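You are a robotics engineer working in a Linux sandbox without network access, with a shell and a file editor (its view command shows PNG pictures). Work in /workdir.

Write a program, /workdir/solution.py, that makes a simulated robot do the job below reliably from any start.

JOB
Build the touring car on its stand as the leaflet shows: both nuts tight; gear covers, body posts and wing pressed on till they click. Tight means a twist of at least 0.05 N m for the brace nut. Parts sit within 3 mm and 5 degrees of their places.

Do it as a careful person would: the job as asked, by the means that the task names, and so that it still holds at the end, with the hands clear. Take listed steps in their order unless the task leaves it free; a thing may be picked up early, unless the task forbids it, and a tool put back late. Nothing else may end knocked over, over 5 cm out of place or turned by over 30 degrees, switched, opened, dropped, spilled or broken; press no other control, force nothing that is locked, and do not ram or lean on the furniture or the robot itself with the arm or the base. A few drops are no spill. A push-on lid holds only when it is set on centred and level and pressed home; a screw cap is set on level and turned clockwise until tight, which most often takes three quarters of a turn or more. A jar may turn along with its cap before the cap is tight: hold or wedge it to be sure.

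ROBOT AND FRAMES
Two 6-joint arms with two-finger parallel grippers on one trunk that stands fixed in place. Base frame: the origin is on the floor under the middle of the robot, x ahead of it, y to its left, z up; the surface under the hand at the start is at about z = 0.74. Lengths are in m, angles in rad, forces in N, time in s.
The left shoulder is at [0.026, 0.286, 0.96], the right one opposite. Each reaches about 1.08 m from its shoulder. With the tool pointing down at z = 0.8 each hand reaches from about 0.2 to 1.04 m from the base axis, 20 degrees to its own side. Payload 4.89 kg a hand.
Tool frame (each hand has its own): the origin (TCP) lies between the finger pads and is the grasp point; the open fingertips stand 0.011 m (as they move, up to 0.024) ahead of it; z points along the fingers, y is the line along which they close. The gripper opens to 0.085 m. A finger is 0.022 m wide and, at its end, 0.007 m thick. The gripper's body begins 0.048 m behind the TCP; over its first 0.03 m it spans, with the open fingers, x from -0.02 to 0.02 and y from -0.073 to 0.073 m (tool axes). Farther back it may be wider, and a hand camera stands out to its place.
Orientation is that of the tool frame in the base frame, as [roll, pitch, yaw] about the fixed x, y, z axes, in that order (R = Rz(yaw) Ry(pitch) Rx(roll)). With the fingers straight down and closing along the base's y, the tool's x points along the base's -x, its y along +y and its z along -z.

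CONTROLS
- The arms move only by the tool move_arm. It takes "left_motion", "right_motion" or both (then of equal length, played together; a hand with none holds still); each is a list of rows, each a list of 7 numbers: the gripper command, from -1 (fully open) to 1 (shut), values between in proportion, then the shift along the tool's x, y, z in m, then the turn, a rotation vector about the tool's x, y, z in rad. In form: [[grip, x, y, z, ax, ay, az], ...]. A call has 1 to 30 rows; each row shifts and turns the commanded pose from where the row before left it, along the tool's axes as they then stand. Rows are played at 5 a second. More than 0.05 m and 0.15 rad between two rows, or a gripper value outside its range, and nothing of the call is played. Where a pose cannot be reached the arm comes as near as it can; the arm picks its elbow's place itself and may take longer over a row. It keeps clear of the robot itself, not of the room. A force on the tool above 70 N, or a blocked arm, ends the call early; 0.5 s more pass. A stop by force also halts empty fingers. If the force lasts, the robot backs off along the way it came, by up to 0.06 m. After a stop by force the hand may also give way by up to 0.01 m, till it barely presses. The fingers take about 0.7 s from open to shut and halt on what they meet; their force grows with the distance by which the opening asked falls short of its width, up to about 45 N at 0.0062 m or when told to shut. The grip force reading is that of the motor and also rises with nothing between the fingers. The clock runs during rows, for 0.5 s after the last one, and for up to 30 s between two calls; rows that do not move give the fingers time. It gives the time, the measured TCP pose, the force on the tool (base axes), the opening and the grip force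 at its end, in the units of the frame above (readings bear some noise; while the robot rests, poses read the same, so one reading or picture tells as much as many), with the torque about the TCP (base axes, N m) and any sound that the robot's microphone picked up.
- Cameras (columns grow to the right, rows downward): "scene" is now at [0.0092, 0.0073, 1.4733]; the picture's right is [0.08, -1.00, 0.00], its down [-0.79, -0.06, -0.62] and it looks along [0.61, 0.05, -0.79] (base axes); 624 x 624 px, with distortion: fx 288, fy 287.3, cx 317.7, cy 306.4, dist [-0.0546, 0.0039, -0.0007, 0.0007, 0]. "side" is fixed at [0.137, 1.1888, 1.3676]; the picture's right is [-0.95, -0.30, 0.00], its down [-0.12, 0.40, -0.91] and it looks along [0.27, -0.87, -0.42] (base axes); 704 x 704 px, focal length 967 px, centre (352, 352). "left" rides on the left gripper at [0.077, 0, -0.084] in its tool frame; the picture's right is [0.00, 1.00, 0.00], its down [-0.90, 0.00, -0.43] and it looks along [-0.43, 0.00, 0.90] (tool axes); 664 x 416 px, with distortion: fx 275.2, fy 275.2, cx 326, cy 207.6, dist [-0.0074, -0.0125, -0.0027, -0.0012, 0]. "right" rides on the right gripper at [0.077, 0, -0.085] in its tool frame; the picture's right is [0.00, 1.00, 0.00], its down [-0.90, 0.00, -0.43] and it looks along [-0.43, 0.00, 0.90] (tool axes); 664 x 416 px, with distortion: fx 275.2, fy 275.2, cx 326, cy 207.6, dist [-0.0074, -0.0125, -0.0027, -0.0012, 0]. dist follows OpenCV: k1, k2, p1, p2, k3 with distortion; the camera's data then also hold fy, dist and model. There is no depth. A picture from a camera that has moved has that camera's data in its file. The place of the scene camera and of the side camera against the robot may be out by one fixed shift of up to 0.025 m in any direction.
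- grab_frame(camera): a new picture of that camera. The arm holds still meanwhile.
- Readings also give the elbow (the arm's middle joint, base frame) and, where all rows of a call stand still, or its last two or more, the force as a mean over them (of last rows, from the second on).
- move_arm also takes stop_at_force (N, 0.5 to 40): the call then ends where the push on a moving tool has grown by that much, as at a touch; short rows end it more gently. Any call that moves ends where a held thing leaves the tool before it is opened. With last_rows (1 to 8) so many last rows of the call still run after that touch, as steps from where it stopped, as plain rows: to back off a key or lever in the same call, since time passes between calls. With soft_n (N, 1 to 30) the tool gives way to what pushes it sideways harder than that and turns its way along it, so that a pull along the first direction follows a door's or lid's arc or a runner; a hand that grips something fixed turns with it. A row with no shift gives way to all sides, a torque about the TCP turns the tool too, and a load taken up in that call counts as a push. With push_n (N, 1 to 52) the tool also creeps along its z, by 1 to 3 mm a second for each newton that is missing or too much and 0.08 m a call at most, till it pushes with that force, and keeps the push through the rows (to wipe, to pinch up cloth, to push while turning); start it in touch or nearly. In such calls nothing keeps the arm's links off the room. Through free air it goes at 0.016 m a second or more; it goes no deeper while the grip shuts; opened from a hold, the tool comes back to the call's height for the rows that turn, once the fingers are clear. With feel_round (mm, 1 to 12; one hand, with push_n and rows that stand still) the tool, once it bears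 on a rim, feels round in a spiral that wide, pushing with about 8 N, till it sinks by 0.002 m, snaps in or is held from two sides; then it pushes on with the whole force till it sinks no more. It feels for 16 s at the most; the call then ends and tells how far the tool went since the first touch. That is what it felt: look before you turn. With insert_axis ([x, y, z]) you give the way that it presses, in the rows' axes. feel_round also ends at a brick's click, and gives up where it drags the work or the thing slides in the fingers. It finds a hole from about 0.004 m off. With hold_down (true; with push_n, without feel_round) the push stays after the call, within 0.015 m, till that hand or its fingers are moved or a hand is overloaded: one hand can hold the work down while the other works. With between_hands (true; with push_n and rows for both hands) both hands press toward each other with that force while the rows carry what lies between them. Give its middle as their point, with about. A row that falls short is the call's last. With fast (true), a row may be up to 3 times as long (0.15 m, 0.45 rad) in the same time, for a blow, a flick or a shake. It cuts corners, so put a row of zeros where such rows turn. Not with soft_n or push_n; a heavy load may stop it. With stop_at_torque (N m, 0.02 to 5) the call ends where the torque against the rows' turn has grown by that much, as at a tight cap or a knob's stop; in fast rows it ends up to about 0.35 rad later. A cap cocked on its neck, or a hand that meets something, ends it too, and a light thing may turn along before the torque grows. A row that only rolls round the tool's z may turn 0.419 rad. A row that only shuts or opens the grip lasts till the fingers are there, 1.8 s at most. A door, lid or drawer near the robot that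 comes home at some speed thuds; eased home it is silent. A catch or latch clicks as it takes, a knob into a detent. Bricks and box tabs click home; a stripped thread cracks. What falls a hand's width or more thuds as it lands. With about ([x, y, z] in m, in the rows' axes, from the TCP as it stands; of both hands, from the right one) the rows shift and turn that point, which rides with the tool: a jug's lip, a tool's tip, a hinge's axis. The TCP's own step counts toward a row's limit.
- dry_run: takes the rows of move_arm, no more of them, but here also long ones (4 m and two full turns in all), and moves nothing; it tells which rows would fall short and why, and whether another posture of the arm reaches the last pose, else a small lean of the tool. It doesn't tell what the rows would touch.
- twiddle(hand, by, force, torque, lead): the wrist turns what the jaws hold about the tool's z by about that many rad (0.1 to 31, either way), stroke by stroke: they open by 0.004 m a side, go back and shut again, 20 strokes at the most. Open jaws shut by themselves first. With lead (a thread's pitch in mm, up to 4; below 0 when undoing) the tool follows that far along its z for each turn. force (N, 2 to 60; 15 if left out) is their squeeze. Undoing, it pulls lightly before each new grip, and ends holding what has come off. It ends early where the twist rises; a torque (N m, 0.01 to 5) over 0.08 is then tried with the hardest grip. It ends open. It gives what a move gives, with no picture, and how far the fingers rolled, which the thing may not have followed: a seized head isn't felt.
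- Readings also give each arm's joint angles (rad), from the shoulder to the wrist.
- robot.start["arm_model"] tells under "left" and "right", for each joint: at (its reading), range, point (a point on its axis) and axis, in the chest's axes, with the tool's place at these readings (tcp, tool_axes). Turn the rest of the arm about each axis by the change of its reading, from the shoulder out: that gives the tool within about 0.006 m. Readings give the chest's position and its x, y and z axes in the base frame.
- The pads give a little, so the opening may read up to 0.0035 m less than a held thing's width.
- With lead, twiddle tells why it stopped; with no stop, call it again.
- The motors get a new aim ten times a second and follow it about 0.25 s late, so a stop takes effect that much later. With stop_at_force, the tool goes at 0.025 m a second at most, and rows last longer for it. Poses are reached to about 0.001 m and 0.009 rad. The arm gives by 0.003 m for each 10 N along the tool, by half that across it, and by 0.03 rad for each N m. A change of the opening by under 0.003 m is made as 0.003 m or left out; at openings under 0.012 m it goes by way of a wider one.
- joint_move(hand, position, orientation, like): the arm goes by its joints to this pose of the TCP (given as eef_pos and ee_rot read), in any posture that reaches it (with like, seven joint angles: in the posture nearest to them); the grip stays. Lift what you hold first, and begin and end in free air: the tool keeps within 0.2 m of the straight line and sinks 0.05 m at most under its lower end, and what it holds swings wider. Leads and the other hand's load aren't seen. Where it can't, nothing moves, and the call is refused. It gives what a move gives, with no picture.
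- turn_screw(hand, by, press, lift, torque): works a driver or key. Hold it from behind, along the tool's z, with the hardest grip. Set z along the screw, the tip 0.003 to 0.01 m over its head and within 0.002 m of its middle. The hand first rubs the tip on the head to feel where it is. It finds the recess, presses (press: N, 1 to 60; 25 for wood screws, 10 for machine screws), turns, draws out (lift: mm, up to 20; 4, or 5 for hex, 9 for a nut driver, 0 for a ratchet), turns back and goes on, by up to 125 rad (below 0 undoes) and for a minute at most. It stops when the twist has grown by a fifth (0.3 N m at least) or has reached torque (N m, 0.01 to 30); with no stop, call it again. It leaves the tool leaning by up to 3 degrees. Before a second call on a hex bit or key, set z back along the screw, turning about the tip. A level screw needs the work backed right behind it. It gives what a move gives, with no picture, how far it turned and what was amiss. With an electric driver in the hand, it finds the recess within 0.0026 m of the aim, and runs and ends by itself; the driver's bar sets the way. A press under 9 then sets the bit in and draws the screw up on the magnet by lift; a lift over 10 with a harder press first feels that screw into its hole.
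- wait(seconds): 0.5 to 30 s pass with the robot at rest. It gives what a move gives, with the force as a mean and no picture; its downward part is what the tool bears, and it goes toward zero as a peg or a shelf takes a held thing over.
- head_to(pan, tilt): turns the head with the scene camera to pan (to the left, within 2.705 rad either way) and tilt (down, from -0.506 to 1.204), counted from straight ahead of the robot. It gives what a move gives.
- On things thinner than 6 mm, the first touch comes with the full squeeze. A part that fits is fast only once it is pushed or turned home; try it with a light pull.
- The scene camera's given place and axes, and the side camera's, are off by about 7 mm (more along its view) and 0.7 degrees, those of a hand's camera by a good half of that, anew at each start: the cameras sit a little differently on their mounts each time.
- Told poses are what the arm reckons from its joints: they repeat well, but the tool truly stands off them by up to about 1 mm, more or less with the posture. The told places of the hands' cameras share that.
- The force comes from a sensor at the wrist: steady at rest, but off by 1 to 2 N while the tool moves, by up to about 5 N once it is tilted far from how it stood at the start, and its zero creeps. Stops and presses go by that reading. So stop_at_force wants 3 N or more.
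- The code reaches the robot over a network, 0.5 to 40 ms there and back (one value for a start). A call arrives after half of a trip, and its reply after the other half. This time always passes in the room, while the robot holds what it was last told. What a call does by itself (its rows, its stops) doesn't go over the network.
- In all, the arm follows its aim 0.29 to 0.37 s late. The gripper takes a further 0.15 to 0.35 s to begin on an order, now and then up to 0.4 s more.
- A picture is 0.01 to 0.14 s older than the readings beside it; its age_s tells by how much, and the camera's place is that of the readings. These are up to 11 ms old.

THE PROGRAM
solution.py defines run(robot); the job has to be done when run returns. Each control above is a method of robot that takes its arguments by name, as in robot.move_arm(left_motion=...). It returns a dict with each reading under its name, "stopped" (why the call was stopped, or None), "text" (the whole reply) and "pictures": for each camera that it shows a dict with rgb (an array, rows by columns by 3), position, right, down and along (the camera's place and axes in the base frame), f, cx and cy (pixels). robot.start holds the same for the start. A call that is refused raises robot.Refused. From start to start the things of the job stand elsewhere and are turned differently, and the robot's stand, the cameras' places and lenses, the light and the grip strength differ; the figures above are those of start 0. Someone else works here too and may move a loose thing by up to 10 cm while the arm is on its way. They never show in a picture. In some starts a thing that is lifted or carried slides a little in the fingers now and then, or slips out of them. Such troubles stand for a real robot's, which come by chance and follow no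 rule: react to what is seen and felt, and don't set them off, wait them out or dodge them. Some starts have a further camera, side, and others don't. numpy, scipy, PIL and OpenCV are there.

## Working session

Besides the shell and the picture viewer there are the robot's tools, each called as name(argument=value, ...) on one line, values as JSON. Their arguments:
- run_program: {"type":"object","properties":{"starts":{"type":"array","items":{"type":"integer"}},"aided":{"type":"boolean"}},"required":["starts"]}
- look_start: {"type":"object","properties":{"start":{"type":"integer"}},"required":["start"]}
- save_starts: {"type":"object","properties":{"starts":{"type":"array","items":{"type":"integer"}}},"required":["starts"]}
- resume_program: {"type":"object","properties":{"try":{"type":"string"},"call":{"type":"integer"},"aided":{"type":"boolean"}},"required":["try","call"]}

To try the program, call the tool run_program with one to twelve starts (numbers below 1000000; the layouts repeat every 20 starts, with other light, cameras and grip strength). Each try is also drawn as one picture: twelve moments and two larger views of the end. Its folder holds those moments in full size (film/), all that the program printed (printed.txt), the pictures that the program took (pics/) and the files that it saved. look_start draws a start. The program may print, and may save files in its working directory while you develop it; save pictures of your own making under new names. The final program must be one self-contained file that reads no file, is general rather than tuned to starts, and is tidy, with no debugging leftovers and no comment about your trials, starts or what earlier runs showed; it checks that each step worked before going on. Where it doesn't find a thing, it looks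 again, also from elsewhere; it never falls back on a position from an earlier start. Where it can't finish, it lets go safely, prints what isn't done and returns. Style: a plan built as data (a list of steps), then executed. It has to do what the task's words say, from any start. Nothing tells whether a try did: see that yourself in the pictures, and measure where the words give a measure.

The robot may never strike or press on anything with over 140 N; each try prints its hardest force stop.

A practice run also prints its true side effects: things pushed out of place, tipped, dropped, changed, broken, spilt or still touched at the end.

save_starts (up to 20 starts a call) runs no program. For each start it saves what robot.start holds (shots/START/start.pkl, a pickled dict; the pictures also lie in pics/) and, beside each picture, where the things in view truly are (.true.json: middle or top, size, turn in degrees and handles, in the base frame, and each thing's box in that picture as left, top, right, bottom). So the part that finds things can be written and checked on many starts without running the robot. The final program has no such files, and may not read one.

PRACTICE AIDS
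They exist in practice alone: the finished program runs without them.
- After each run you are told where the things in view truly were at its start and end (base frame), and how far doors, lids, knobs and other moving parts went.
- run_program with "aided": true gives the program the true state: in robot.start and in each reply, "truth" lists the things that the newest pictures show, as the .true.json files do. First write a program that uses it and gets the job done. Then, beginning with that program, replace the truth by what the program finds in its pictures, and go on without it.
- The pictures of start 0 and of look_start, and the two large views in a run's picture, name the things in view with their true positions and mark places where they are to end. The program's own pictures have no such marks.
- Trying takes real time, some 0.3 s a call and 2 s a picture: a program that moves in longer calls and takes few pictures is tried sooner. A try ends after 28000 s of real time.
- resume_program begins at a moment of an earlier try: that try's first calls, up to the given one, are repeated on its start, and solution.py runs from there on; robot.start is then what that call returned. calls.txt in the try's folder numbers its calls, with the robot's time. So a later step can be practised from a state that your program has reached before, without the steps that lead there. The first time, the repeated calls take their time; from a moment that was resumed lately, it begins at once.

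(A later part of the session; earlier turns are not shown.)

```bash
cd /workdir && cat src/h_build.py
```

```text
# ---------------------------------------------------------------------------
# Building
# ---------------------------------------------------------------------------

ATTEMPTS = 10
SEARCH_WIDTHS = (3, 4, 5)
NUT_TORQUE, NUT_TURNS = 0.1, (25, 62)  # N m; the least and the most that a nut turns till it is tight, in rad
PRESS_FORCE = 45


@dataclass(eq=False)
class Seat:
    """Where a part belongs in the car's frame. It begins to engage at the entry height over that place, and
    rests proud of it until it is screwed or pressed home. dodge is a level offset at which the part has to
    come down to the entry height."""
    name: str
    at: tuple
    entry: float
    proud: float = 0
    push: float = 8
    screwed: bool = False
    dodge: tuple = (0, 0)

    def __post_init__(self):
        self.kind = KINDS[self.name]
        self.poses = equivalents(self.kind, pose_of(self.at))
        over = (self.entry + 3) * Z
        self.way = [over] + [over + (*self.dodge, rise) for rise in (0, 25)] * any(self.dodge)

    def __str__(self):
        return f'{"screw on" if self.screwed else "fit"} the {self.name} at {self.at}'


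@dataclass(eq=False)
class Press:
    """Both hands push at once, so that the chassis doesn't tip, till so many parts have clicked home. Each spot
    is a place on the car's centre line (x, z) and the slope of the surface there."""
    name: str
    spots: tuple
    clicks: int

    def __str__(self):
        return f'press the {self.name} home'


class Builder(Scout):
    """Takes the parts and fits them to the car."""

    def refit_car(self, hand, view):
        """Follows the chassis, which lies loose on its stand."""
        bench = self.bench
        others = bench.things()[2:] + hand.body(hand.pose)[2:]
        car, agreement = fit(CHASSIS, bench.car, [view], (3, 3, 1, 0.005, 0.005, 0.02), others, reaches=(7, 5, 3, 2, 1.5, 1.5))
        note('    car', offset(bench.car, car)[:3], offset(bench.car, car)[3:] / DEG, agreement.mean(), len(agreement))  #dbg
        if agreement.sum() > 40:
            bench.car = car

    def refit_load(self, hand, view):
        """Measures how the part sits between the fingers, where it can slide and turn but not shift sideways."""
        load, tool = hand.load, hand.pose
        kind, pose = load.part.kind, tool @ load.pose
        likeness = Likeness(kind.shape, kind.key, [view], [], moved(pose, kind.shape.middle), grain=0.7)
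        starts = [pose, likeness.climb(pose, (3, 1.5), (0, 2, 4), tool[:3, :3])[1]]
        fits = [fit(kind.shape, start, [view], (0.5, 0.1, 0.2, 0.001, 0.02, 0.001), axes=tool[:3, :3]) for start in starts]
        best, agreement = max(fits, key=lambda pair: pair[1].sum() * (1.15 if pair is fits[0] else 1))
        note('    load', [(slid(kind, tool, pose, p), w.sum(), w.mean(), likeness(p)) for p, w in fits])  #dbg
        keep('load ' + kind.name, [view], [(kind.shape, best), (kind.shape, pose), (CHASSIS, self.bench.car)])  #dbg
        load.pose = inverse(tool) @ best

    def take(self, part, move):
        """Grasps the part after a last look, and lifts it."""
        hand, kind, grasp = move.hand, part.kind, move.grasp
        back, things = np.r_[-APPROACH * Z, 0, 0, 0], self.bench.things(but=part)
        self.travel(hand, nudged(move.pose @ grasp.tool, back), move.opening)
        view = hand.look()
        pose, agreement = fit(kind.shape, move.pose, [view], (2, 2, 0.01, 1e-4, 1e-4, 0.05), things, reaches=(6, 4, 3, 2, 1.5))
        likeness = Likeness(kind.shape, kind.key, [view], things, moved(pose, kind.shape.middle))(pose)
        note('    before grasp', moved(pose, kind.shape.middle) - moved(move.pose, kind.shape.middle), misfit(kind, pose, move.pose)[1] / DEG, agreement.mean(), likeness)  #dbg
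        keep('grasp ' + kind.name, [view], [(kind.shape, pose), (kind.shape, move.pose)])  #dbg
        if likeness < 0.2 or agreement.mean() < 0.15 or misfit(kind, pose, move.pose)[0] > 3:
            raise Trouble(f'the {kind.name} is no longer where it was')
        tool = pose @ grasp.tool
        hand.settle(nudged(tool, back))
        stopped = hand.creep(hand.corrected(tool), 5, step=4)
        if stopped and np.linalg.norm(hand.pose[:3, 3] - tool[:3, 3]) > 2.5:
            raise Trouble(f'the fingers met something at the {kind.name}')
        hand.settle(tool)
        error = offset(hand.pose, tool)
        hand.grip(grasp.width - 8)
        note('    gripped', hand.opening, 'of', grasp.width, 'off', error[:3], error[3:] / DEG, hand.force)  #dbg
        if not hand.asked + 1.5 < hand.opening < grasp.width + 2:
            hand.grip(move.opening)
            raise Trouble(f'the fingers did not close well on the {kind.name}')
        hand.load = Load(part, nudged(np.eye(4), error * [1, 0, 1, 0, 1, 0]) @ inverse(grasp.tool), grasp)
        part.pose, part.last_seen = None, pose[:3, 3]
        for way in [move.pull] * bool(move.pull.any()) + [12 * Z]:
            hand.creep(shifted(hand.aim, way), 12, step=4)
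        self.rise(hand)
        self.refit_load(hand, hand.look())

    def let_go(self, hand, opening):
        """Opens the fingers and draws them back; gives the pose in which the part was left."""
        pose, hand.load = hand.pose @ hand.load.pose, None
        hand.grip(opening)
        hand.creep(nudged(hand.aim, np.r_[-APPROACH * Z, 0, 0, 0]), 8, still=1)
        return pose

    def lay_down(self, hand, target, opening):
        part = hand.load.part
        self.travel(hand, shifted(target, 15 * Z) @ inverse(hand.load.pose))
        self.refit_load(hand, hand.look())
        tool = target @ inverse(hand.load.pose)
        hand.settle(shifted(tool, 6 * Z))
        if hand.creep(shifted(hand.aim, -7.5 * Z), 3, step=1):
            hand.follow([shifted(hand.aim, 0.7 * Z)])
        pose = self.let_go(hand, opening)
        note('    laid', where(self.bench, part.kind, pose))  #dbg
        part.pose = shifted(pose, (self.bench.level(pose[:3, 3]) - lowest([(part.kind.shape, pose)])) * Z)

    def insert(self, hand, seat, target):
        """Lowers the held part into its seat, trying small offsets where it meets the rim."""
        bench, load = self.bench, hand.load
        tool = lambda way: bench.car @ shifted(target, way) @ inverse(load.pose)
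        self.travel(hand, tool(seat.way[-1] + 2 * Z))
        for way in seat.way[-2::-1]:
            hand.creep(tool(way), 5, step=3)
        height = lambda: (inverse(bench.car) @ hand.pose @ load.pose)[2, 3] - seat.at[2] - seat.proud
        for reach in SEARCH_WIDTHS:
            view = hand.look()
            self.refit_car(hand, view)
            self.refit_load(hand, view)
            hand.settle(tool(seat.way[0]))
            top = hand.aim
            hand.creep(shifted(hand.corrected(tool(seat.proud * Z)), -3 * Z), 3, step=1.5)
            first = height()
            note('    down', first, 'off', offset(tool(np.zeros(3)), hand.pose)[3:] / DEG, (inverse(bench.car) @ hand.pose @ load.pose)[:2, 3] - seat.at[:2], hand.force)  #dbg
            if first > 0.8:
                hand.feel(reach, seat.push)
                note('    felt', height(), 'off', offset(tool(np.zeros(3)), hand.pose)[3:] / DEG, (inverse(bench.car) @ hand.pose @ load.pose)[:2, 3] - seat.at[:2])  #dbg
            if height() < min(2.2, 0.5 * (seat.entry - seat.proud) + 0.5):
                return
            hand.creep(shifted(hand.aim, (top[2, 3] - hand.aim[2, 3] + 1) * Z), 10, step=3, still=1)
        raise Trouble(f'the {seat.name} does not go into its seat')

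    def screw(self, hand):
        """Turns the nut down its stud till it is tight; the fingers end open."""
        hand.load, turned = None, 0
        while turned < NUT_TURNS[1]:
            rolled, tight = hand.twiddle(min(31, NUT_TURNS[1] + 1 - turned), NUT_TORQUE)
            turned += max(rolled, 0 if tight else 10)
            note('    twiddle', rolled, tight, hand.text.split('strokes')[-1].split())  #dbg
            if tight:
                return turned > NUT_TURNS[0]
        return False

    def check_seat(self, hand, part, seat, target):
        """Looks whether the part has stayed in its seat; if not, it counts as loose again."""
        kind, bench, view = part.kind, self.bench, hand.look()
        part.pose, part.fitted = shifted(target, seat.proud * (not seat.screwed) * Z), True
        self.refit_car(hand, view)
        seated, things = bench.car @ part.pose, bench.things(but=part)
        pose, agreement = fit(kind.shape, seated, [view], (1, 1, 0.3, 0.01, 0.01, 0.03), things, reaches=(6, 4, 3, 2, 1.5))
        likeness = Likeness(kind.shape, kind.key, [view], things, moved(pose, kind.shape.middle))(pose)
        distance, angle = misfit(kind, pose, seated)
        note('    seated', moved(inverse(bench.car) @ pose, kind.shape.middle) - moved(part.pose, kind.shape.middle), angle / DEG, agreement.mean(), likeness)  #dbg
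        keep('seat ' + kind.name, [view], [(kind.shape, pose), (kind.shape, seated), (CHASSIS, bench.car)])  #dbg
        if likeness < 0.2 or distance > 2.8 or angle > 5 * DEG:
            part.pose, part.fitted = pose, False
            raise Trouble(f'the {kind.name} is not in its seat')
        part.pose = target

    def recover(self, hand):
        """Frees the hand after a failure: what it holds goes onto a free place."""
        if hand.load:
            load, bench = hand.load, self.bench
            kind, things = load.part.kind, bench.obstacles()
            hand.creep(shifted(hand.aim, 20 * Z), 10, step=3)
            places, top = free_places(bench, kind, things), (hand.pose @ load.pose)[2, :3]
            for up in sorted(kind.ups, key=lambda up: kind.apart(up, top)):
                for _, target, opening in restings(bench, things, places, hand, kind, load.grasp, up):
                    return self.lay_down(hand, target, opening)
            raise Lost(f'there is no place to lay the {kind.name} down')
        self.rise(hand)

    def in_the_way(self, seat):
        """The loose parts that lie where the seated part is to be."""
        seated, chassis = [(seat.kind.shape, self.bench.car @ seat.poses[0])], [(CHASSIS, self.bench.car)]
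        return [part for part in self.bench.parts if part.pose is not None and not part.fitted and part.kind is not seat.kind
                and gap(part.kind.shape, part.pose, seated, 20) < gap(part.kind.shape, part.pose, chassis, 23) - 3]

    def attempt(self, seat, fussy):
        """Makes one move toward filling the seat; tells whether it is filled."""
        bench = self.bench
        place = moved(bench.car, seat.at)
        loose = sorted((part for part in bench.parts if part.kind is seat.kind and not part.fitted),
                       key=lambda part: math.inf if part.pose is None else np.linalg.norm(part.pose[:3, 3] - place))
        part = (self.in_the_way(seat) + loose)[0]
        self.locate(part)
        planner = Planner(bench, self.hands, part)
        move = part.kind is seat.kind and planner.to_seat(seat, fussy) or planner.aside()
        if not move and part.kind is seat.kind and fussy:
            move = planner.to_seat(seat, False)
        if not move:
            raise Trouble(f'the fingers can not get at the {part.kind.name}')
        note('  move', describe(move))  #dbg
        self.take(part, move)
        if move.aside:
            self.lay_down(move.hand, move.target, move.release)
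            return False
        self.insert(move.hand, seat, move.target)
        if seat.screwed:
            tight = self.screw(move.hand)
            move.hand.creep(shifted(move.hand.aim, APPROACH * Z), 8, still=1)
        else:
            self.let_go(move.hand, move.release)
        self.check_seat(move.hand, part, seat, move.target)
        if seat.screwed and not tight:
            raise Lost('the nut does not get tight')
        return True

    def put(self, seat):
        """Brings a part to the seat, and tries again after a failure."""
        failed = False
        for number in range(ATTEMPTS):
            try:
                for hand in self.hands if failed else ():
                    self.recover(hand)
                failed = False
                if self.attempt(seat, fussy=number < 4):
                    return
            except Lost:
                raise
            except Trouble as trouble:
                print(f'Trying again: {trouble}')
                failed = True
        raise Trouble(f'the {seat.name} could not be fitted')

    def push_together(self, aims):
        rows = {f'{hand.side}_motion': hand.rows(hand.line(hand.aim, aim, math.inf) + [aim] * 2)
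                for hand, aim in zip(self.hands, aims)}
        reply = self.hands[0].robot.move_arm(**rows)
        for hand in self.hands:
            hand.read(reply)
        return reply

    def press(self, step):
        bench, tools = self.bench, {}
        for hand, (x, z, slope) in zip(self.hands, sorted(step.spots, key=lambda spot: -spot[0] * bench.car[1, 0])):
            facing = DOWN @ turn(Z, math.pi * (x > 0))
            tools[hand] = bench.car @ pose_of((x, 0, z), turn(Y, -slope * DEG) @ facing) @ pose_of(-tip_reach(0) * Z)
        for number, hand in enumerate(sorted(self.hands, key=lambda hand: hand.sign * hand.aim[1, 3])):
            self.travel(hand, shifted(tools[hand], 8 * Z), 0, alone=number == 0)
        idle = [hand.force for hand in self.hands]
        for hand in self.hands:
            touched = hand.creep(shifted(hand.aim, -12 * Z), 3, step=1.5)
            note('    touch', hand.side, touched, hand.pose[:3, 3] - tools[hand][:3, 3], hand.force)  #dbg
        rest, clicks = [hand.aim for hand in self.hands], 0
        for _ in range(14):
            pushes = [hand.force - zero for hand, zero in zip(self.hands, idle)]
            if clicks >= step.clicks or min(push[2] for push in pushes) > PRESS_FORCE:
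                break
            reply = self.push_together([shifted(hand.aim, push * [0.15, 0.15, 0] - 2.5 * Z) for hand, push in zip(self.hands, pushes)])
            clicks += reply['text'].count('snap')
            note('    press', [(hand.pose[:3, 3] - tools[hand][:3, 3], hand.force) for hand in self.hands], heard(reply))  #dbg
        self.push_together(rest)
        self.push_together([shifted(aim, 25 * Z) for aim in rest])
        for hand in self.hands:
            keep('pressed', [hand.look()], bench.things())  #dbg
            self.park(hand)

    def leave(self):
        """Lays down what is still held and takes the hands clear."""
        for hand in self.hands if self.bench else ():
            self.recover(hand)
            self.park(hand)
```

```bash
cd /workdir && cat src/g_scout.py src/f_grasp.py
```

```text
# ---------------------------------------------------------------------------
# Getting about the bench and looking at it
# ---------------------------------------------------------------------------

MAT_HEIGHT = 748
LOOKOUTS = [(730, 0, 0), (680, 100, -25), (680, -100, 25), (800, 0, 20), (600, 0, -20)]  # x, y, bearing
CALIBRATION_VIEWS = [(0, -10, 40), (0, 40, 40), (-90, 38, 0), (-90, -5, 0), (90, -5, 0), (90, 38, 0)]  # bearing, slant, y
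SURVEY_SPOTS = [(30, 110), (-90, 110), (-210, 110), (-210, 320), (-90, 320), (30, 320)]  # from the chassis


def lowest(things):
    return min(moved(pose, shape.corners)[:, 2].min() for shape, pose in things)


def highest(things):
    return max(moved(pose, shape.corners)[:, 2].max() for shape, pose in things)


class Scout:
    """Moves the hands over the bench, one at a time, and keeps track of what lies there."""

    def __init__(self, robot):
        self.hands = [Hand(robot, side) for side in ('left', 'right')]
        self.bench = None

    def clearance(self, hand, poses, limit):
        things = self.bench.obstacles()
        return min(gap(shape, at, things, limit) for pose in poses for shape, at in hand.body(pose))

    def overhead(self, hand, pose):
        """The pose, drawn back by the freest way till hand and load are higher than everything on the mat."""
        rise = highest(self.bench.things()) + 12 - lowest(hand.body(pose))
        if rise < 2:
            return pose
        ways = [Z] if lean(pose) < 5 * DEG else [Z, (Z + pose[:3, 2] / pose[2, 2]) / 2, pose[:3, 2] / pose[2, 2]]
        if len(ways) > 1:
            rises = np.arange(6, rise, 12).tolist() + [rise]
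            ways.sort(key=lambda way: -self.clearance(hand, [shifted(pose, up * way) for up in rises], 3))
        return shifted(pose, rise * ways[0])

    def rise(self, hand):
        if (top := self.overhead(hand, hand.aim)) is not hand.aim:
            hand.follow(hand.line(hand.aim, top), tolerance=30)

    def cross_over(self, hand, goal):
        """Moves a raised hand to the goal, by a detour toward the robot if the room is in the way."""
        for back, up in sorted(itertools.product((0, 70, 140, 210), (0, 25, 50)), key=sum):
            turns = [hand.drawn_in(shifted(end, (-back, 0, up))) for end in (hand.aim, goal)]
            stops = [hand.aim, *turns, goal] if back + up else [hand.aim, goal]
            poses = [pose for a, b in itertools.pairwise(stops) for pose in hand.line(a, b)]
            if self.clearance(hand, poses[1:-1] or poses, 6) > min(5, self.clearance(hand, [hand.aim, goal], 6) - 0.5):
                return hand.follow(poses, tolerance=5)
        raise Trouble(f'the {hand.side} hand has no free way')

    def park(self, hand):
        if np.linalg.norm(hand.aim[:3, 3] - hand.home[:3, 3]) > 20:
            self.rise(hand)
            self.cross_over(hand, hand.home)

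    def travel(self, hand, goal, opening=None, alone=True):
        """Brings the hand up, across and down to the goal; if alone, the other hand gets out of the way first."""
        for other in self.hands if alone else ():
            if other is not hand:
                self.park(other)
        self.rise(hand)
        if opening is not None and abs(opening - hand.asked) > 1:
            hand.grip(opening)
        top = self.overhead(hand, goal)
        self.cross_over(hand, hand.drawn_in(top))
        if np.linalg.norm(hand.aim[:3, 3] - goal[:3, 3]) > 1 and hand.creep(goal, 8, still=1):
            raise Trouble(f'the {hand.side} hand met something on its way down')

    def outlook(self, hand, target, bearing, slant, distance):
        """A pose for a view of the target that the arm reaches with room to spare, or None."""
        for pose in hand.leaned(hand.view_pose(target, bearing * DEG, slant * DEG, distance), target):
            if hand.reaches(pose, self.bench.mat[2, 3]):
                body = (gripper_shape(round(OPEN)), WRIST_SHAPE)
                return pose if all(gap(shape, pose, self.bench.obstacles(), 16) > 15 for shape in body) else None
        return None

    def look_from(self, hand, poses):
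        views = []
        for pose in poses:
            if pose is not None:
                self.travel(hand, pose, OPEN)
                views.append(hand.look())
        return views

    def measure_up(self, hand):
        """Calibrates the hand's camera on the chassis; tells whether the chassis truly is there."""
        centre = self.bench.car[:3, 3]
        views = self.look_from(hand, [self.outlook(hand, centre + (0, hand.sign * y, 25), bearing, slant, 200)
                                      for bearing, slant, y in CALIBRATION_VIEWS])
        if len(views) < 3:
            return False
        car, disagreement = calibrate(hand, views, self.bench.car)
        agreement = fit(CHASSIS, car, views, (1, 1, 1, 0.01, 0.01, 0.01))[1].mean()
        note('calibrated', hand.side, car[:3, 3], offset(hand.told_mount, hand.mount)[:3], disagreement, agreement)  #dbg
        keep('cal', views, [(CHASSIS, car)])  #dbg
        if disagreement > 2.5 or agreement < 0.3:
            return False
        self.bench = Bench(car)
        hand.calibrated, hand.mat_colour = True, mat_colour(views, self.bench)
        return True

    def find_chassis(self):
        left, right = self.hands
        right.go(right.home)
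        for x, y, bearing in LOOKOUTS:
            pose = left.view_pose(np.array([x, y, MAT_HEIGHT]), bearing * DEG, 25 * DEG, 450)
            self.travel(left, pose) if self.bench else left.go(pose)
            score, car = spot_chassis(left.look(), MAT_HEIGHT)
            note('chassis', score, car is not None and car[:3, 3], car is not None and heading(car) / DEG)  #dbg
            if score > 0.33 and car[0, 1] > 0:
                self.bench = Bench(car)
                if all(self.measure_up(hand) for hand in self.hands):
                    return
        raise Trouble('the chassis is not to be found')

    def survey(self, bearing, slant):
        """Pictures of the whole bench."""
        views = []
        for hand in sorted(self.hands, key=lambda hand: hand.aim is hand.home or hand.sign * hand.aim[1, 3] > 550):
            targets = [self.bench.mat[:3, 3] + (x, hand.sign * y, 0) for x, y in SURVEY_SPOTS]
            views += self.look_from(hand, [self.outlook(hand, target, hand.sign * bearing, slant, 265) for target in targets])
        return views

    def review(self, views, first=None, levels=(0,)):
        """Forgets loose parts that the views don't show where they were, and looks for all that are missing."""
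        bench = self.bench
        for part in bench.parts:
            if part.pose is not None and not part.fitted:
                place, things = moved(part.pose, part.kind.shape.middle), bench.things(but=part)
                chosen = best_views(views, place, things, 2)
                if len(chosen) > 1 and Likeness(part.kind.shape, part.kind.key, chosen, things, place)(part.pose) < 0.2:
                    note('  forget', part.kind.name)  #dbg
                    part.pose, part.last_seen = None, place
        for raised, kind in itertools.product(levels, KINDS.values()):
            missing = sorted((p for p in bench.parts if p.kind is kind and p.pose is None), key=lambda p: p is not first)
            if missing and (not raised or first in missing):
                for part, (score, pose) in zip(missing, search(kind, views, bench, bench.things(), len(missing), raised)):
                    note('  found', kind.name, score, where(bench, kind, pose), raised)  #dbg
                    if score > LIKELY:
                        part.pose = pose
        keep('review', views, bench.things())  #dbg

    def take_stock(self):
        """Finds the chassis, then the parts."""
        self.find_chassis()
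        bench, views = self.bench, self.survey(0, 10)
        bench.mat = fit(FIXTURES, bench.mat, views, (2, 2, 0.5, 1e-4, 1e-4, 0.01), [(CHASSIS, bench.car)])[0]
        self.review(views)

    def hunt(self, part):
        """Finds a missing part: round the place where it was last, else anywhere on the bench."""
        if part.last_seen is not None:
            target = np.r_[part.last_seen[:2], self.bench.mat[2, 3]]
            hand = self.hands[int(target[1] < 0)]
            poses = [self.outlook(hand, target, *way, 270) for way in ((-70, 35), (0, 0), (70, 35), (0, 35))]
            self.review(self.look_from(hand, poses), part, (0, 24, 44, 62))
        for bearing, slant in ((0, 10), (60, 32), (-60, 32)):
            if part.pose is None:
                self.review(self.survey(bearing, slant), part, (0, 24, 44, 62))
        if part.pose is None:
            raise Lost(f'the {part.kind.name} is not to be found')

    def close_views(self, shape, pose, things):
        """Two near pictures that show the shape well from different sides."""
        target, points = moved(pose, shape.middle), moved(pose, shape.points[::len(shape.points) // 40 + 1])
        long = pose[:3, np.argmax(shape.high - shape.low)]
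        hand, options = self.hands[int(target[1] < 0)], []
        near = [(other, inverse(at)) for other, at in things
                if np.linalg.norm(moved(at, other.middle) - target) < other.radius + shape.radius + 100]
        for bearing, slant in itertools.product(range(-180, 180, 30), (-18, 10, 38)):
            if (tool := self.outlook(hand, target, bearing, slant, max(175, 1.5 * shape.radius))) is not None:
                eye = (tool @ hand.mount)[:3, 3]
                hidden = sum(other.hides(moved(to, eye), moved(to, points)) for other, to in near) > 0
                ray = unit(target - eye)
                worth = 1 - np.mean(hidden) - 0.25 * abs(long @ ray) * (shape.radius > 60)
                options.append((tool, worth, ray - 0.6 * long * (long @ ray), hand.posture(tool)[2]))
        now = hand.posture(hand.aim)[2]
        pair = max(itertools.permutations(options, 2), default=options, key=lambda two: (
            two[0][1] * two[1][1] * min(np.linalg.norm(two[0][2] - two[1][2]), 0.7)
            + 0.02 * two[0][1] - 0.012 * (abs(two[0][3] - now) + abs(two[1][3] - two[0][3]) + abs(two[1][3]))))
        return self.look_from(hand, [option[0] for option in pair])

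    def locate(self, part):
        """Measures the pose of a loose part from near by."""
        kind = part.kind
        for _ in range(4):
            if part.pose is None:
                self.hunt(part)
            things, expected = self.bench.things(but=part), part.pose
            views = self.close_views(kind.shape, expected, things)
            score, part.pose = search(kind, views, self.bench, things, expected=expected)[0] if views else (0, expected)
            note('  located', kind.name, score, where(self.bench, kind, part.pose), misfit(kind, part.pose, expected))  #dbg
            keep('locate ' + kind.name, views, [(kind.shape, part.pose), (kind.shape, expected)])  #dbg
            if score < LIKELY:
                part.pose, part.last_seen = None, expected[:3, 3]
            elif misfit(kind, part.pose, expected)[0] < 15:
                return
        raise Trouble(f'the {kind.name} is not to be made out')
# ---------------------------------------------------------------------------
# Choosing how to take a part and where to bring it
# ---------------------------------------------------------------------------

# Where the pads can bear on each part: the axis they close along and the box between them.
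PINCHES = dict(
    battery=[(1, (-36, 36), (-15, 15), (2, 19)), (0, (-36, 36), (-15, 15), (2, 19)), (2, (-36, 36), (-15, 15), (0, 19))],
    brace=[(1, (-18, 18), (-4, 4), (4, 12)), (1, (-50, 50), (-7, 7), (0, 4))],
    nut=[(1, (-1, 1), (-8, 8), (3, 13))],
    control=[(1, (-15, 15), (-13, 13), (0, 18)), (0, (-15, 15), (-13, 13), (0, 20)), (2, (-15, 15), (-13, 13), (0, 20))],
    servo=[(1, (-7.5, 7.5), (-16, 16), (0, 27)), (0, (-7.5, 7.5), (-16, 16), (0, 27))],
    receiver=[(1, (-10, 10), (-13, 13), (2, 16)), (0, (-10, 10), (-13, 13), (2, 16)), (2, (-10, 10), (-13, 13), (0, 16))],
    motor=[(0, (-22, 32), (-5, 5), (-6, 6)), (1, (-22, 22), (-14, 14), (-1, 1))],
    axle=[(0, (-3, 3), ys, (-1, 1)) for ys in ((-58, -17), (17, 58))],
    shaft=[(1, (-70, 50), (-3, 3), (-1, 1))],
    cover=[(1, (-26, 26), (-20, 20), (0, 12.5)), (0, (-26, 26), (-20, 20), (0, 12.5))],
    deck=[(1, (-20, 20), (-5, 5), (3, 13)), (1, (-60, 60), (-11, 11), (0, 3))],
    post=[(1, (-1, 1), (-6.5, 6.5), (0, 19))],
    wing=[(0, (-9, 21), (-46, 46), (22, 31)), (1, (-5.6, 7), (-9.3, 9.3), (0, 19))],
    bumper=[(0, (-14, 11), (-32, 32), (0, 16)), (2, (-10, 11), (-30, 30), (0, 16))],
)
HALF_TURN = pose_of(rot=turn(Z, math.pi))
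APPROACH = 26  # how far from a part the hand takes its last look
STEEPEST = 56 * DEG  # the tool's greatest lean


@dataclass(eq=False)
class Grasp:
    """A pose of the tool in a part's frame, the width between the pads, and a cost for its weaknesses."""
    tool: np.ndarray
    width: float
    cost: float


@dataclass(eq=False)
class Move:
    """How a hand is to take a part that lies at the pose, and where it is to leave it: at the target, which is
    a resting place in the base frame if aside, else a seat in the car's frame."""
    hand: Hand
    pose: np.ndarray
    grasp: Grasp
    opening: float
    pull: np.ndarray
    target: np.ndarray
    release: float
    aside: bool


@functools.cache
def grasps_at(kind, pinch, along):
    """The grasps of one pinch in which the fingers point along the given direction of the part."""
    axis, *spans = pinch
    close, width = np.eye(3)[axis], np.ptp(spans[axis])
    frame = np.c_[cross(close, along), close, along]
    grid = [[np.mean(span)] if k == axis else np.linspace(*span, round(np.ptp(span) / 1.5) + 1) for k, span in enumerate(spans)]
    (us, middles, vs), mass = (np.array(list(itertools.product(*grid))) @ frame).T, kind.mass_point @ frame
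    start = np.clip(mass[0], us.min(), us.max()) if np.ptp(us) > 12 else us.mean()
    found = []
    for centre in start + np.array([0, -2, 2, -4, 4, -8, 8, -14, 14, -22, 22, -30, 30, -38, 38]):
        under = np.abs(us - centre) < 10
        for depth in (3.5, 5, 6, 7, 9, 12, 16) if under.any() and np.ptp(us[under]) > min(5.5, np.ptp(us) - 0.1) else ():
            tip = vs[under].min() + depth
            held = under & (vs < tip - 0.9)
            u, v = us[held], vs[held]
            extent, bearing = math.hypot(u.max() - u.min(), v.max() - v.min()), u.mean()
            cost = (0.09 * max(0, 9 - depth) ** 2 + 0.02 * depth + 25 / (extent + 2)
                    + 0.05 * (bearing - centre) ** 2 + 0.08 * abs(bearing - mass[0]))
            found.append(Grasp(pose_of(frame @ [centre, middles[0], tip - tip_reach(width)], frame), width, cost))
    return found


def grasps(kind, up):
    """The grasps in which the tool doesn't lean too far while that direction of the part points up."""
    found = []
    for pinch in PINCHES[kind.name]:
        for angle in range(0, 360, 15):
            along = turn(np.eye(3)[pinch[0]], angle * DEG) @ (X if pinch[0] == 2 else -Z)
            if along @ up < -math.cos(STEEPEST):
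                found += grasps_at(kind, pinch, tuple(along))
    return found


@functools.cache
def encloses(kind, grasp):
    """Whether the fingers get round the part without touching it elsewhere."""
    return gap(gripper_shape(round(grasp.width + 2)), grasp.tool, [(kind.shape, np.eye(4))], 0.5) > 0.2


def equivalents(kind, pose):
    """The poses in which the part looks the same; one that is round about a level axis keeps its z up."""
    if kind.spin is None:
        return [pose, pose @ HALF_TURN][:1 + kind.twin]
    axis, top = pose[:3, :3] @ kind.spin, X if kind.spin[2] else Z
    up = unit(np.cross(np.cross(axis, Z + 0.03 * X * (abs(axis[2]) > 0.99)), axis))
    level = pose_of(pose[:3, 3], np.c_[axis, up, np.cross(axis, up)] @ np.c_[kind.spin, top, np.cross(kind.spin, top)].T)
    if kind.spin[2]:
        return [level @ pose_of(rot=turn(Z, angle * DEG)) for angle in range(0, 360, 30 if abs(axis[2]) > 0.7 else 180)]
    return [level, level @ HALF_TURN][:1 + kind.twin]


def lean(tool):
    return math.acos(np.clip(-tool[2, 2], -1, 1))


def finger_room(tools, width, things, margins):
    """The best opening for the fingers at these tool poses and a cost for its tightness. The first of the things
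    is the room, whose surfaces they may come nearer to."""
    def clearance(opening, others, least):
        for tool in tools:
            least = gap(gripper_shape(round(opening)), tool, others, least, enough=0.8) if least > 0.8 else least
        return least

    ground, play, opening = clearance(width, things[:1], 3), 0, width
    for margin in margins if ground > 0.8 and clearance(width, things[1:], 1) > 0.8 else ():
        if margin / 2 > play and width + margin <= OPEN and clearance(width + margin, things[:1], 1) > 0.8:
            clear = clearance(width + margin, things[1:], min(margin / 2, 4))
            play, opening = max((play, opening), (clear + 0.01 * margin, width + margin))
    return opening, 6 / play + 3 / ground - 2.45 if play > 0.9 else math.inf


def arm_room(hand, tools, bench, things):
    """Whether the arm reaches the tool poses, and higher up, with its wrist and camera clear."""
    return (all(hand.reaches(tool, bench.mat[2, 3]) for tool in tools + [shifted(tools[-1], 50 * Z)])
            and all(gap(WRIST_SHAPE, tool, things, 7) > 6 for tool in tools))


def way_out(kind, pose, things):
    """The level pull, mostly none, after which the part can be lifted freely."""
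    def tightest(ways):
        return min(gap(kind.shape, shifted(pose, way), things, 2, enough=-3) for way in ways)

    rises, now = np.outer((3, 6, 12, 24), Z), tightest([Z])
    if tightest(rises) > min(now, 1.2) - 0.8:
        return np.zeros(3)
    for length in (4, 8, 12, 18, 26):
        pulls = [length * turn(Z, angle * DEG) @ X + Z for angle in range(0, 360, 30)]
        room, pull = max(((tightest(pull + rises), pull) for pull in pulls
                          if tightest([0.5 * pull, pull]) > min(now, 0.6) - 0.5), key=lambda pair: pair[0], default=(0, None))
        if room > 1.9:
            return pull
    return np.zeros(3)


def free_places(bench, kind, things):
    """Places on the mat between the two arms and away from the car, the roomiest first."""
    points = np.vstack([moved(at, shape.points[::3]) for shape, at in things[1:]])[:, :2]
    places = moved(bench.mat, [(x, y, 0) for x in range(-280, 281, 14) for y in range(-220, -69, 14)
                               if y < -100 - kind.shape.radius * (abs(x) < 200)])
    room = np.minimum(KDTree(points).query(places[:, :2])[0], kind.shape.radius + 45)
    return places[np.argsort(0.08 * np.abs(places[:, 1]) - room)[:50]]


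def restings(bench, things, places, hand, kind, grasp, up):
    """A way to lay the part down at one of the places with that side up, as (cost, pose, opening to let go).
    Where the fingers would meet the mat first, it is let go from a little higher."""
    fingers = moved(grasp.tool, gripper_shape(round(grasp.width)).corners)
    drop, release = max(0, (kind.shape.corners @ up).min() - (fingers @ up).min() + 1), min(OPEN, grasp.width + 10)
    for place, yaw in itertools.product(places, (0, 180, 90, 270, 45, 135, 225, 315)) if drop < 4.5 else ():
        target = kind.resting(up, heading(bench.car) + yaw * DEG, place + drop * Z)
        target = shifted(target, (place - moved(target, kind.shape.middle)) * [1, 1, 0])
        tools = [target @ grasp.tool, shifted(target @ grasp.tool, 20 * Z)]
        if (arm_room(hand, tools, bench, things) and gap(kind.shape, target, things[1:], 8) > 7
                and gap(gripper_shape(round(release)), tools[0], things[1:], 5) > 4):
            return [(1.5 * drop, target, release)]
    return []


class Planner:
    """Finds the cheapest moves for a loose part."""

    def __init__(self, bench, hands, part):
        self.bench, self.hands, self.kind = bench, hands, part.kind
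        self.things = bench.obstacles(but=part)
        self.pull = way_out(part.kind, part.pose, bench.things(but=part))
        poses = equivalents(part.kind, part.pose)
        self.options = [(grasp.cost + 5 * lean(pose @ grasp.tool) ** 2, pose, grasp)
                        for pose in poses[:(len(poses) + 1) // 2] for grasp in grasps(part.kind, pose[2, :3])]

    def to_seat(self, seat, fussy):
        """The move that brings the part straight to its seat, if there is one; if fussy, only with a firm grasp."""
        steepest = 1 * DEG if seat.screwed else 16 * DEG if fussy else 46 * DEG
        options = [(cost + 9 * lean(grasp.tool) ** 2, pose, grasp, seat) for cost, pose, grasp in self.options
                   if lean(grasp.tool) < steepest and grasp.cost < (6 if fussy else 12)
                   and not (seat.screwed and abs(grasp.tool[0, 3]) > 0.1)]
        return self.cheapest(options, self.seatings, aside=False)

    def aside(self):
        """The move to a free place within reach of both hands, where the part lies upright or else on its side."""
        places = free_places(self.bench, self.kind, self.things)
        for ups in ([Z], [X, -X, Y, -Y]):
            ups = [up for up in ups if any(self.kind.apart(up, rest) < 15 * DEG for rest in self.kind.ups)]
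            options = [(cost + 5 * angle_between(-up, grasp.tool[:3, 2]) ** 2, pose, grasp, up)
                       for cost, pose, grasp in self.options for up in ups
                       if abs(up @ grasp.tool[:3, 1]) < 0.1 and up @ grasp.tool[:3, 2] < -math.cos(STEEPEST)]
            ends = lambda hand, grasp, up, _: restings(self.bench, self.things, places, hand, self.kind, grasp, up)
            if move := self.cheapest(options, ends, aside=True):
                return move
        return None

    def cheapest(self, options, ends, aside):
        best, bound = None, math.inf
        for cost, pose, grasp, end in sorted(options, key=lambda option: option[0]):
            if cost + 1 > bound:
                break
            tool = pose @ grasp.tool
            takers = [(hand, flip) for hand in self.hands for flip in (np.eye(4), HALF_TURN)
                      if hand.reaches(tool @ flip, self.bench.mat[2, 3])]
            if not takers or not encloses(self.kind, grasp):
                continue
            way = [tool, nudged(tool, np.r_[-APPROACH * Z, 0, 0, 0]), shifted(tool, self.pull + 10 * Z)]
            opening, tightness = finger_room(way, grasp.width, self.things, (12, 7, 4))
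            for hand, flip in takers:
                if cost + tightness < bound and arm_room(hand, [at @ flip for at in way], self.bench, self.things):
                    held = Grasp(grasp.tool @ flip, grasp.width, grasp.cost)
                    so_far = cost + tightness + hand.strain(tool @ flip)
                    for more, target, release in ends(hand, held, end, bound - so_far):
                        if so_far + more < bound:
                            bound = so_far + more
                            best = Move(hand, pose, held, opening, self.pull, target, release, aside)
        return best

    def seatings(self, hand, grasp, seat, bound):
        """A way to seat the part with this grasp, as (cost, pose in the car's frame, opening to let go)."""
        found = []
        for target in seat.poses:
            tool = target @ grasp.tool
            if hand.reaches(self.bench.car @ tool, self.bench.mat[2, 3]):
                eye = (tool @ hand.mount)[:3, 3]
                outlook = 0.015 * math.hypot(eye[0] - 0.7 * target[0, 3], eye[1]) + 0.02 * max(0, 70 - eye[2] + tool[2, 3])
                found.append((outlook + hand.strain(self.bench.car @ tool), target))
        for cost, target in sorted(found, key=lambda pair: pair[0]):
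            tools = [self.bench.car @ shifted(target, way) @ grasp.tool for way in [np.zeros(3), *seat.way]]
            if cost < bound:
                release, tightness = finger_room(tools, grasp.width, self.things, (8, 4))
                if cost + tightness < bound and arm_room(hand, tools, self.bench, self.things):
                    bound = cost + tightness
                    yield bound, target, release
```

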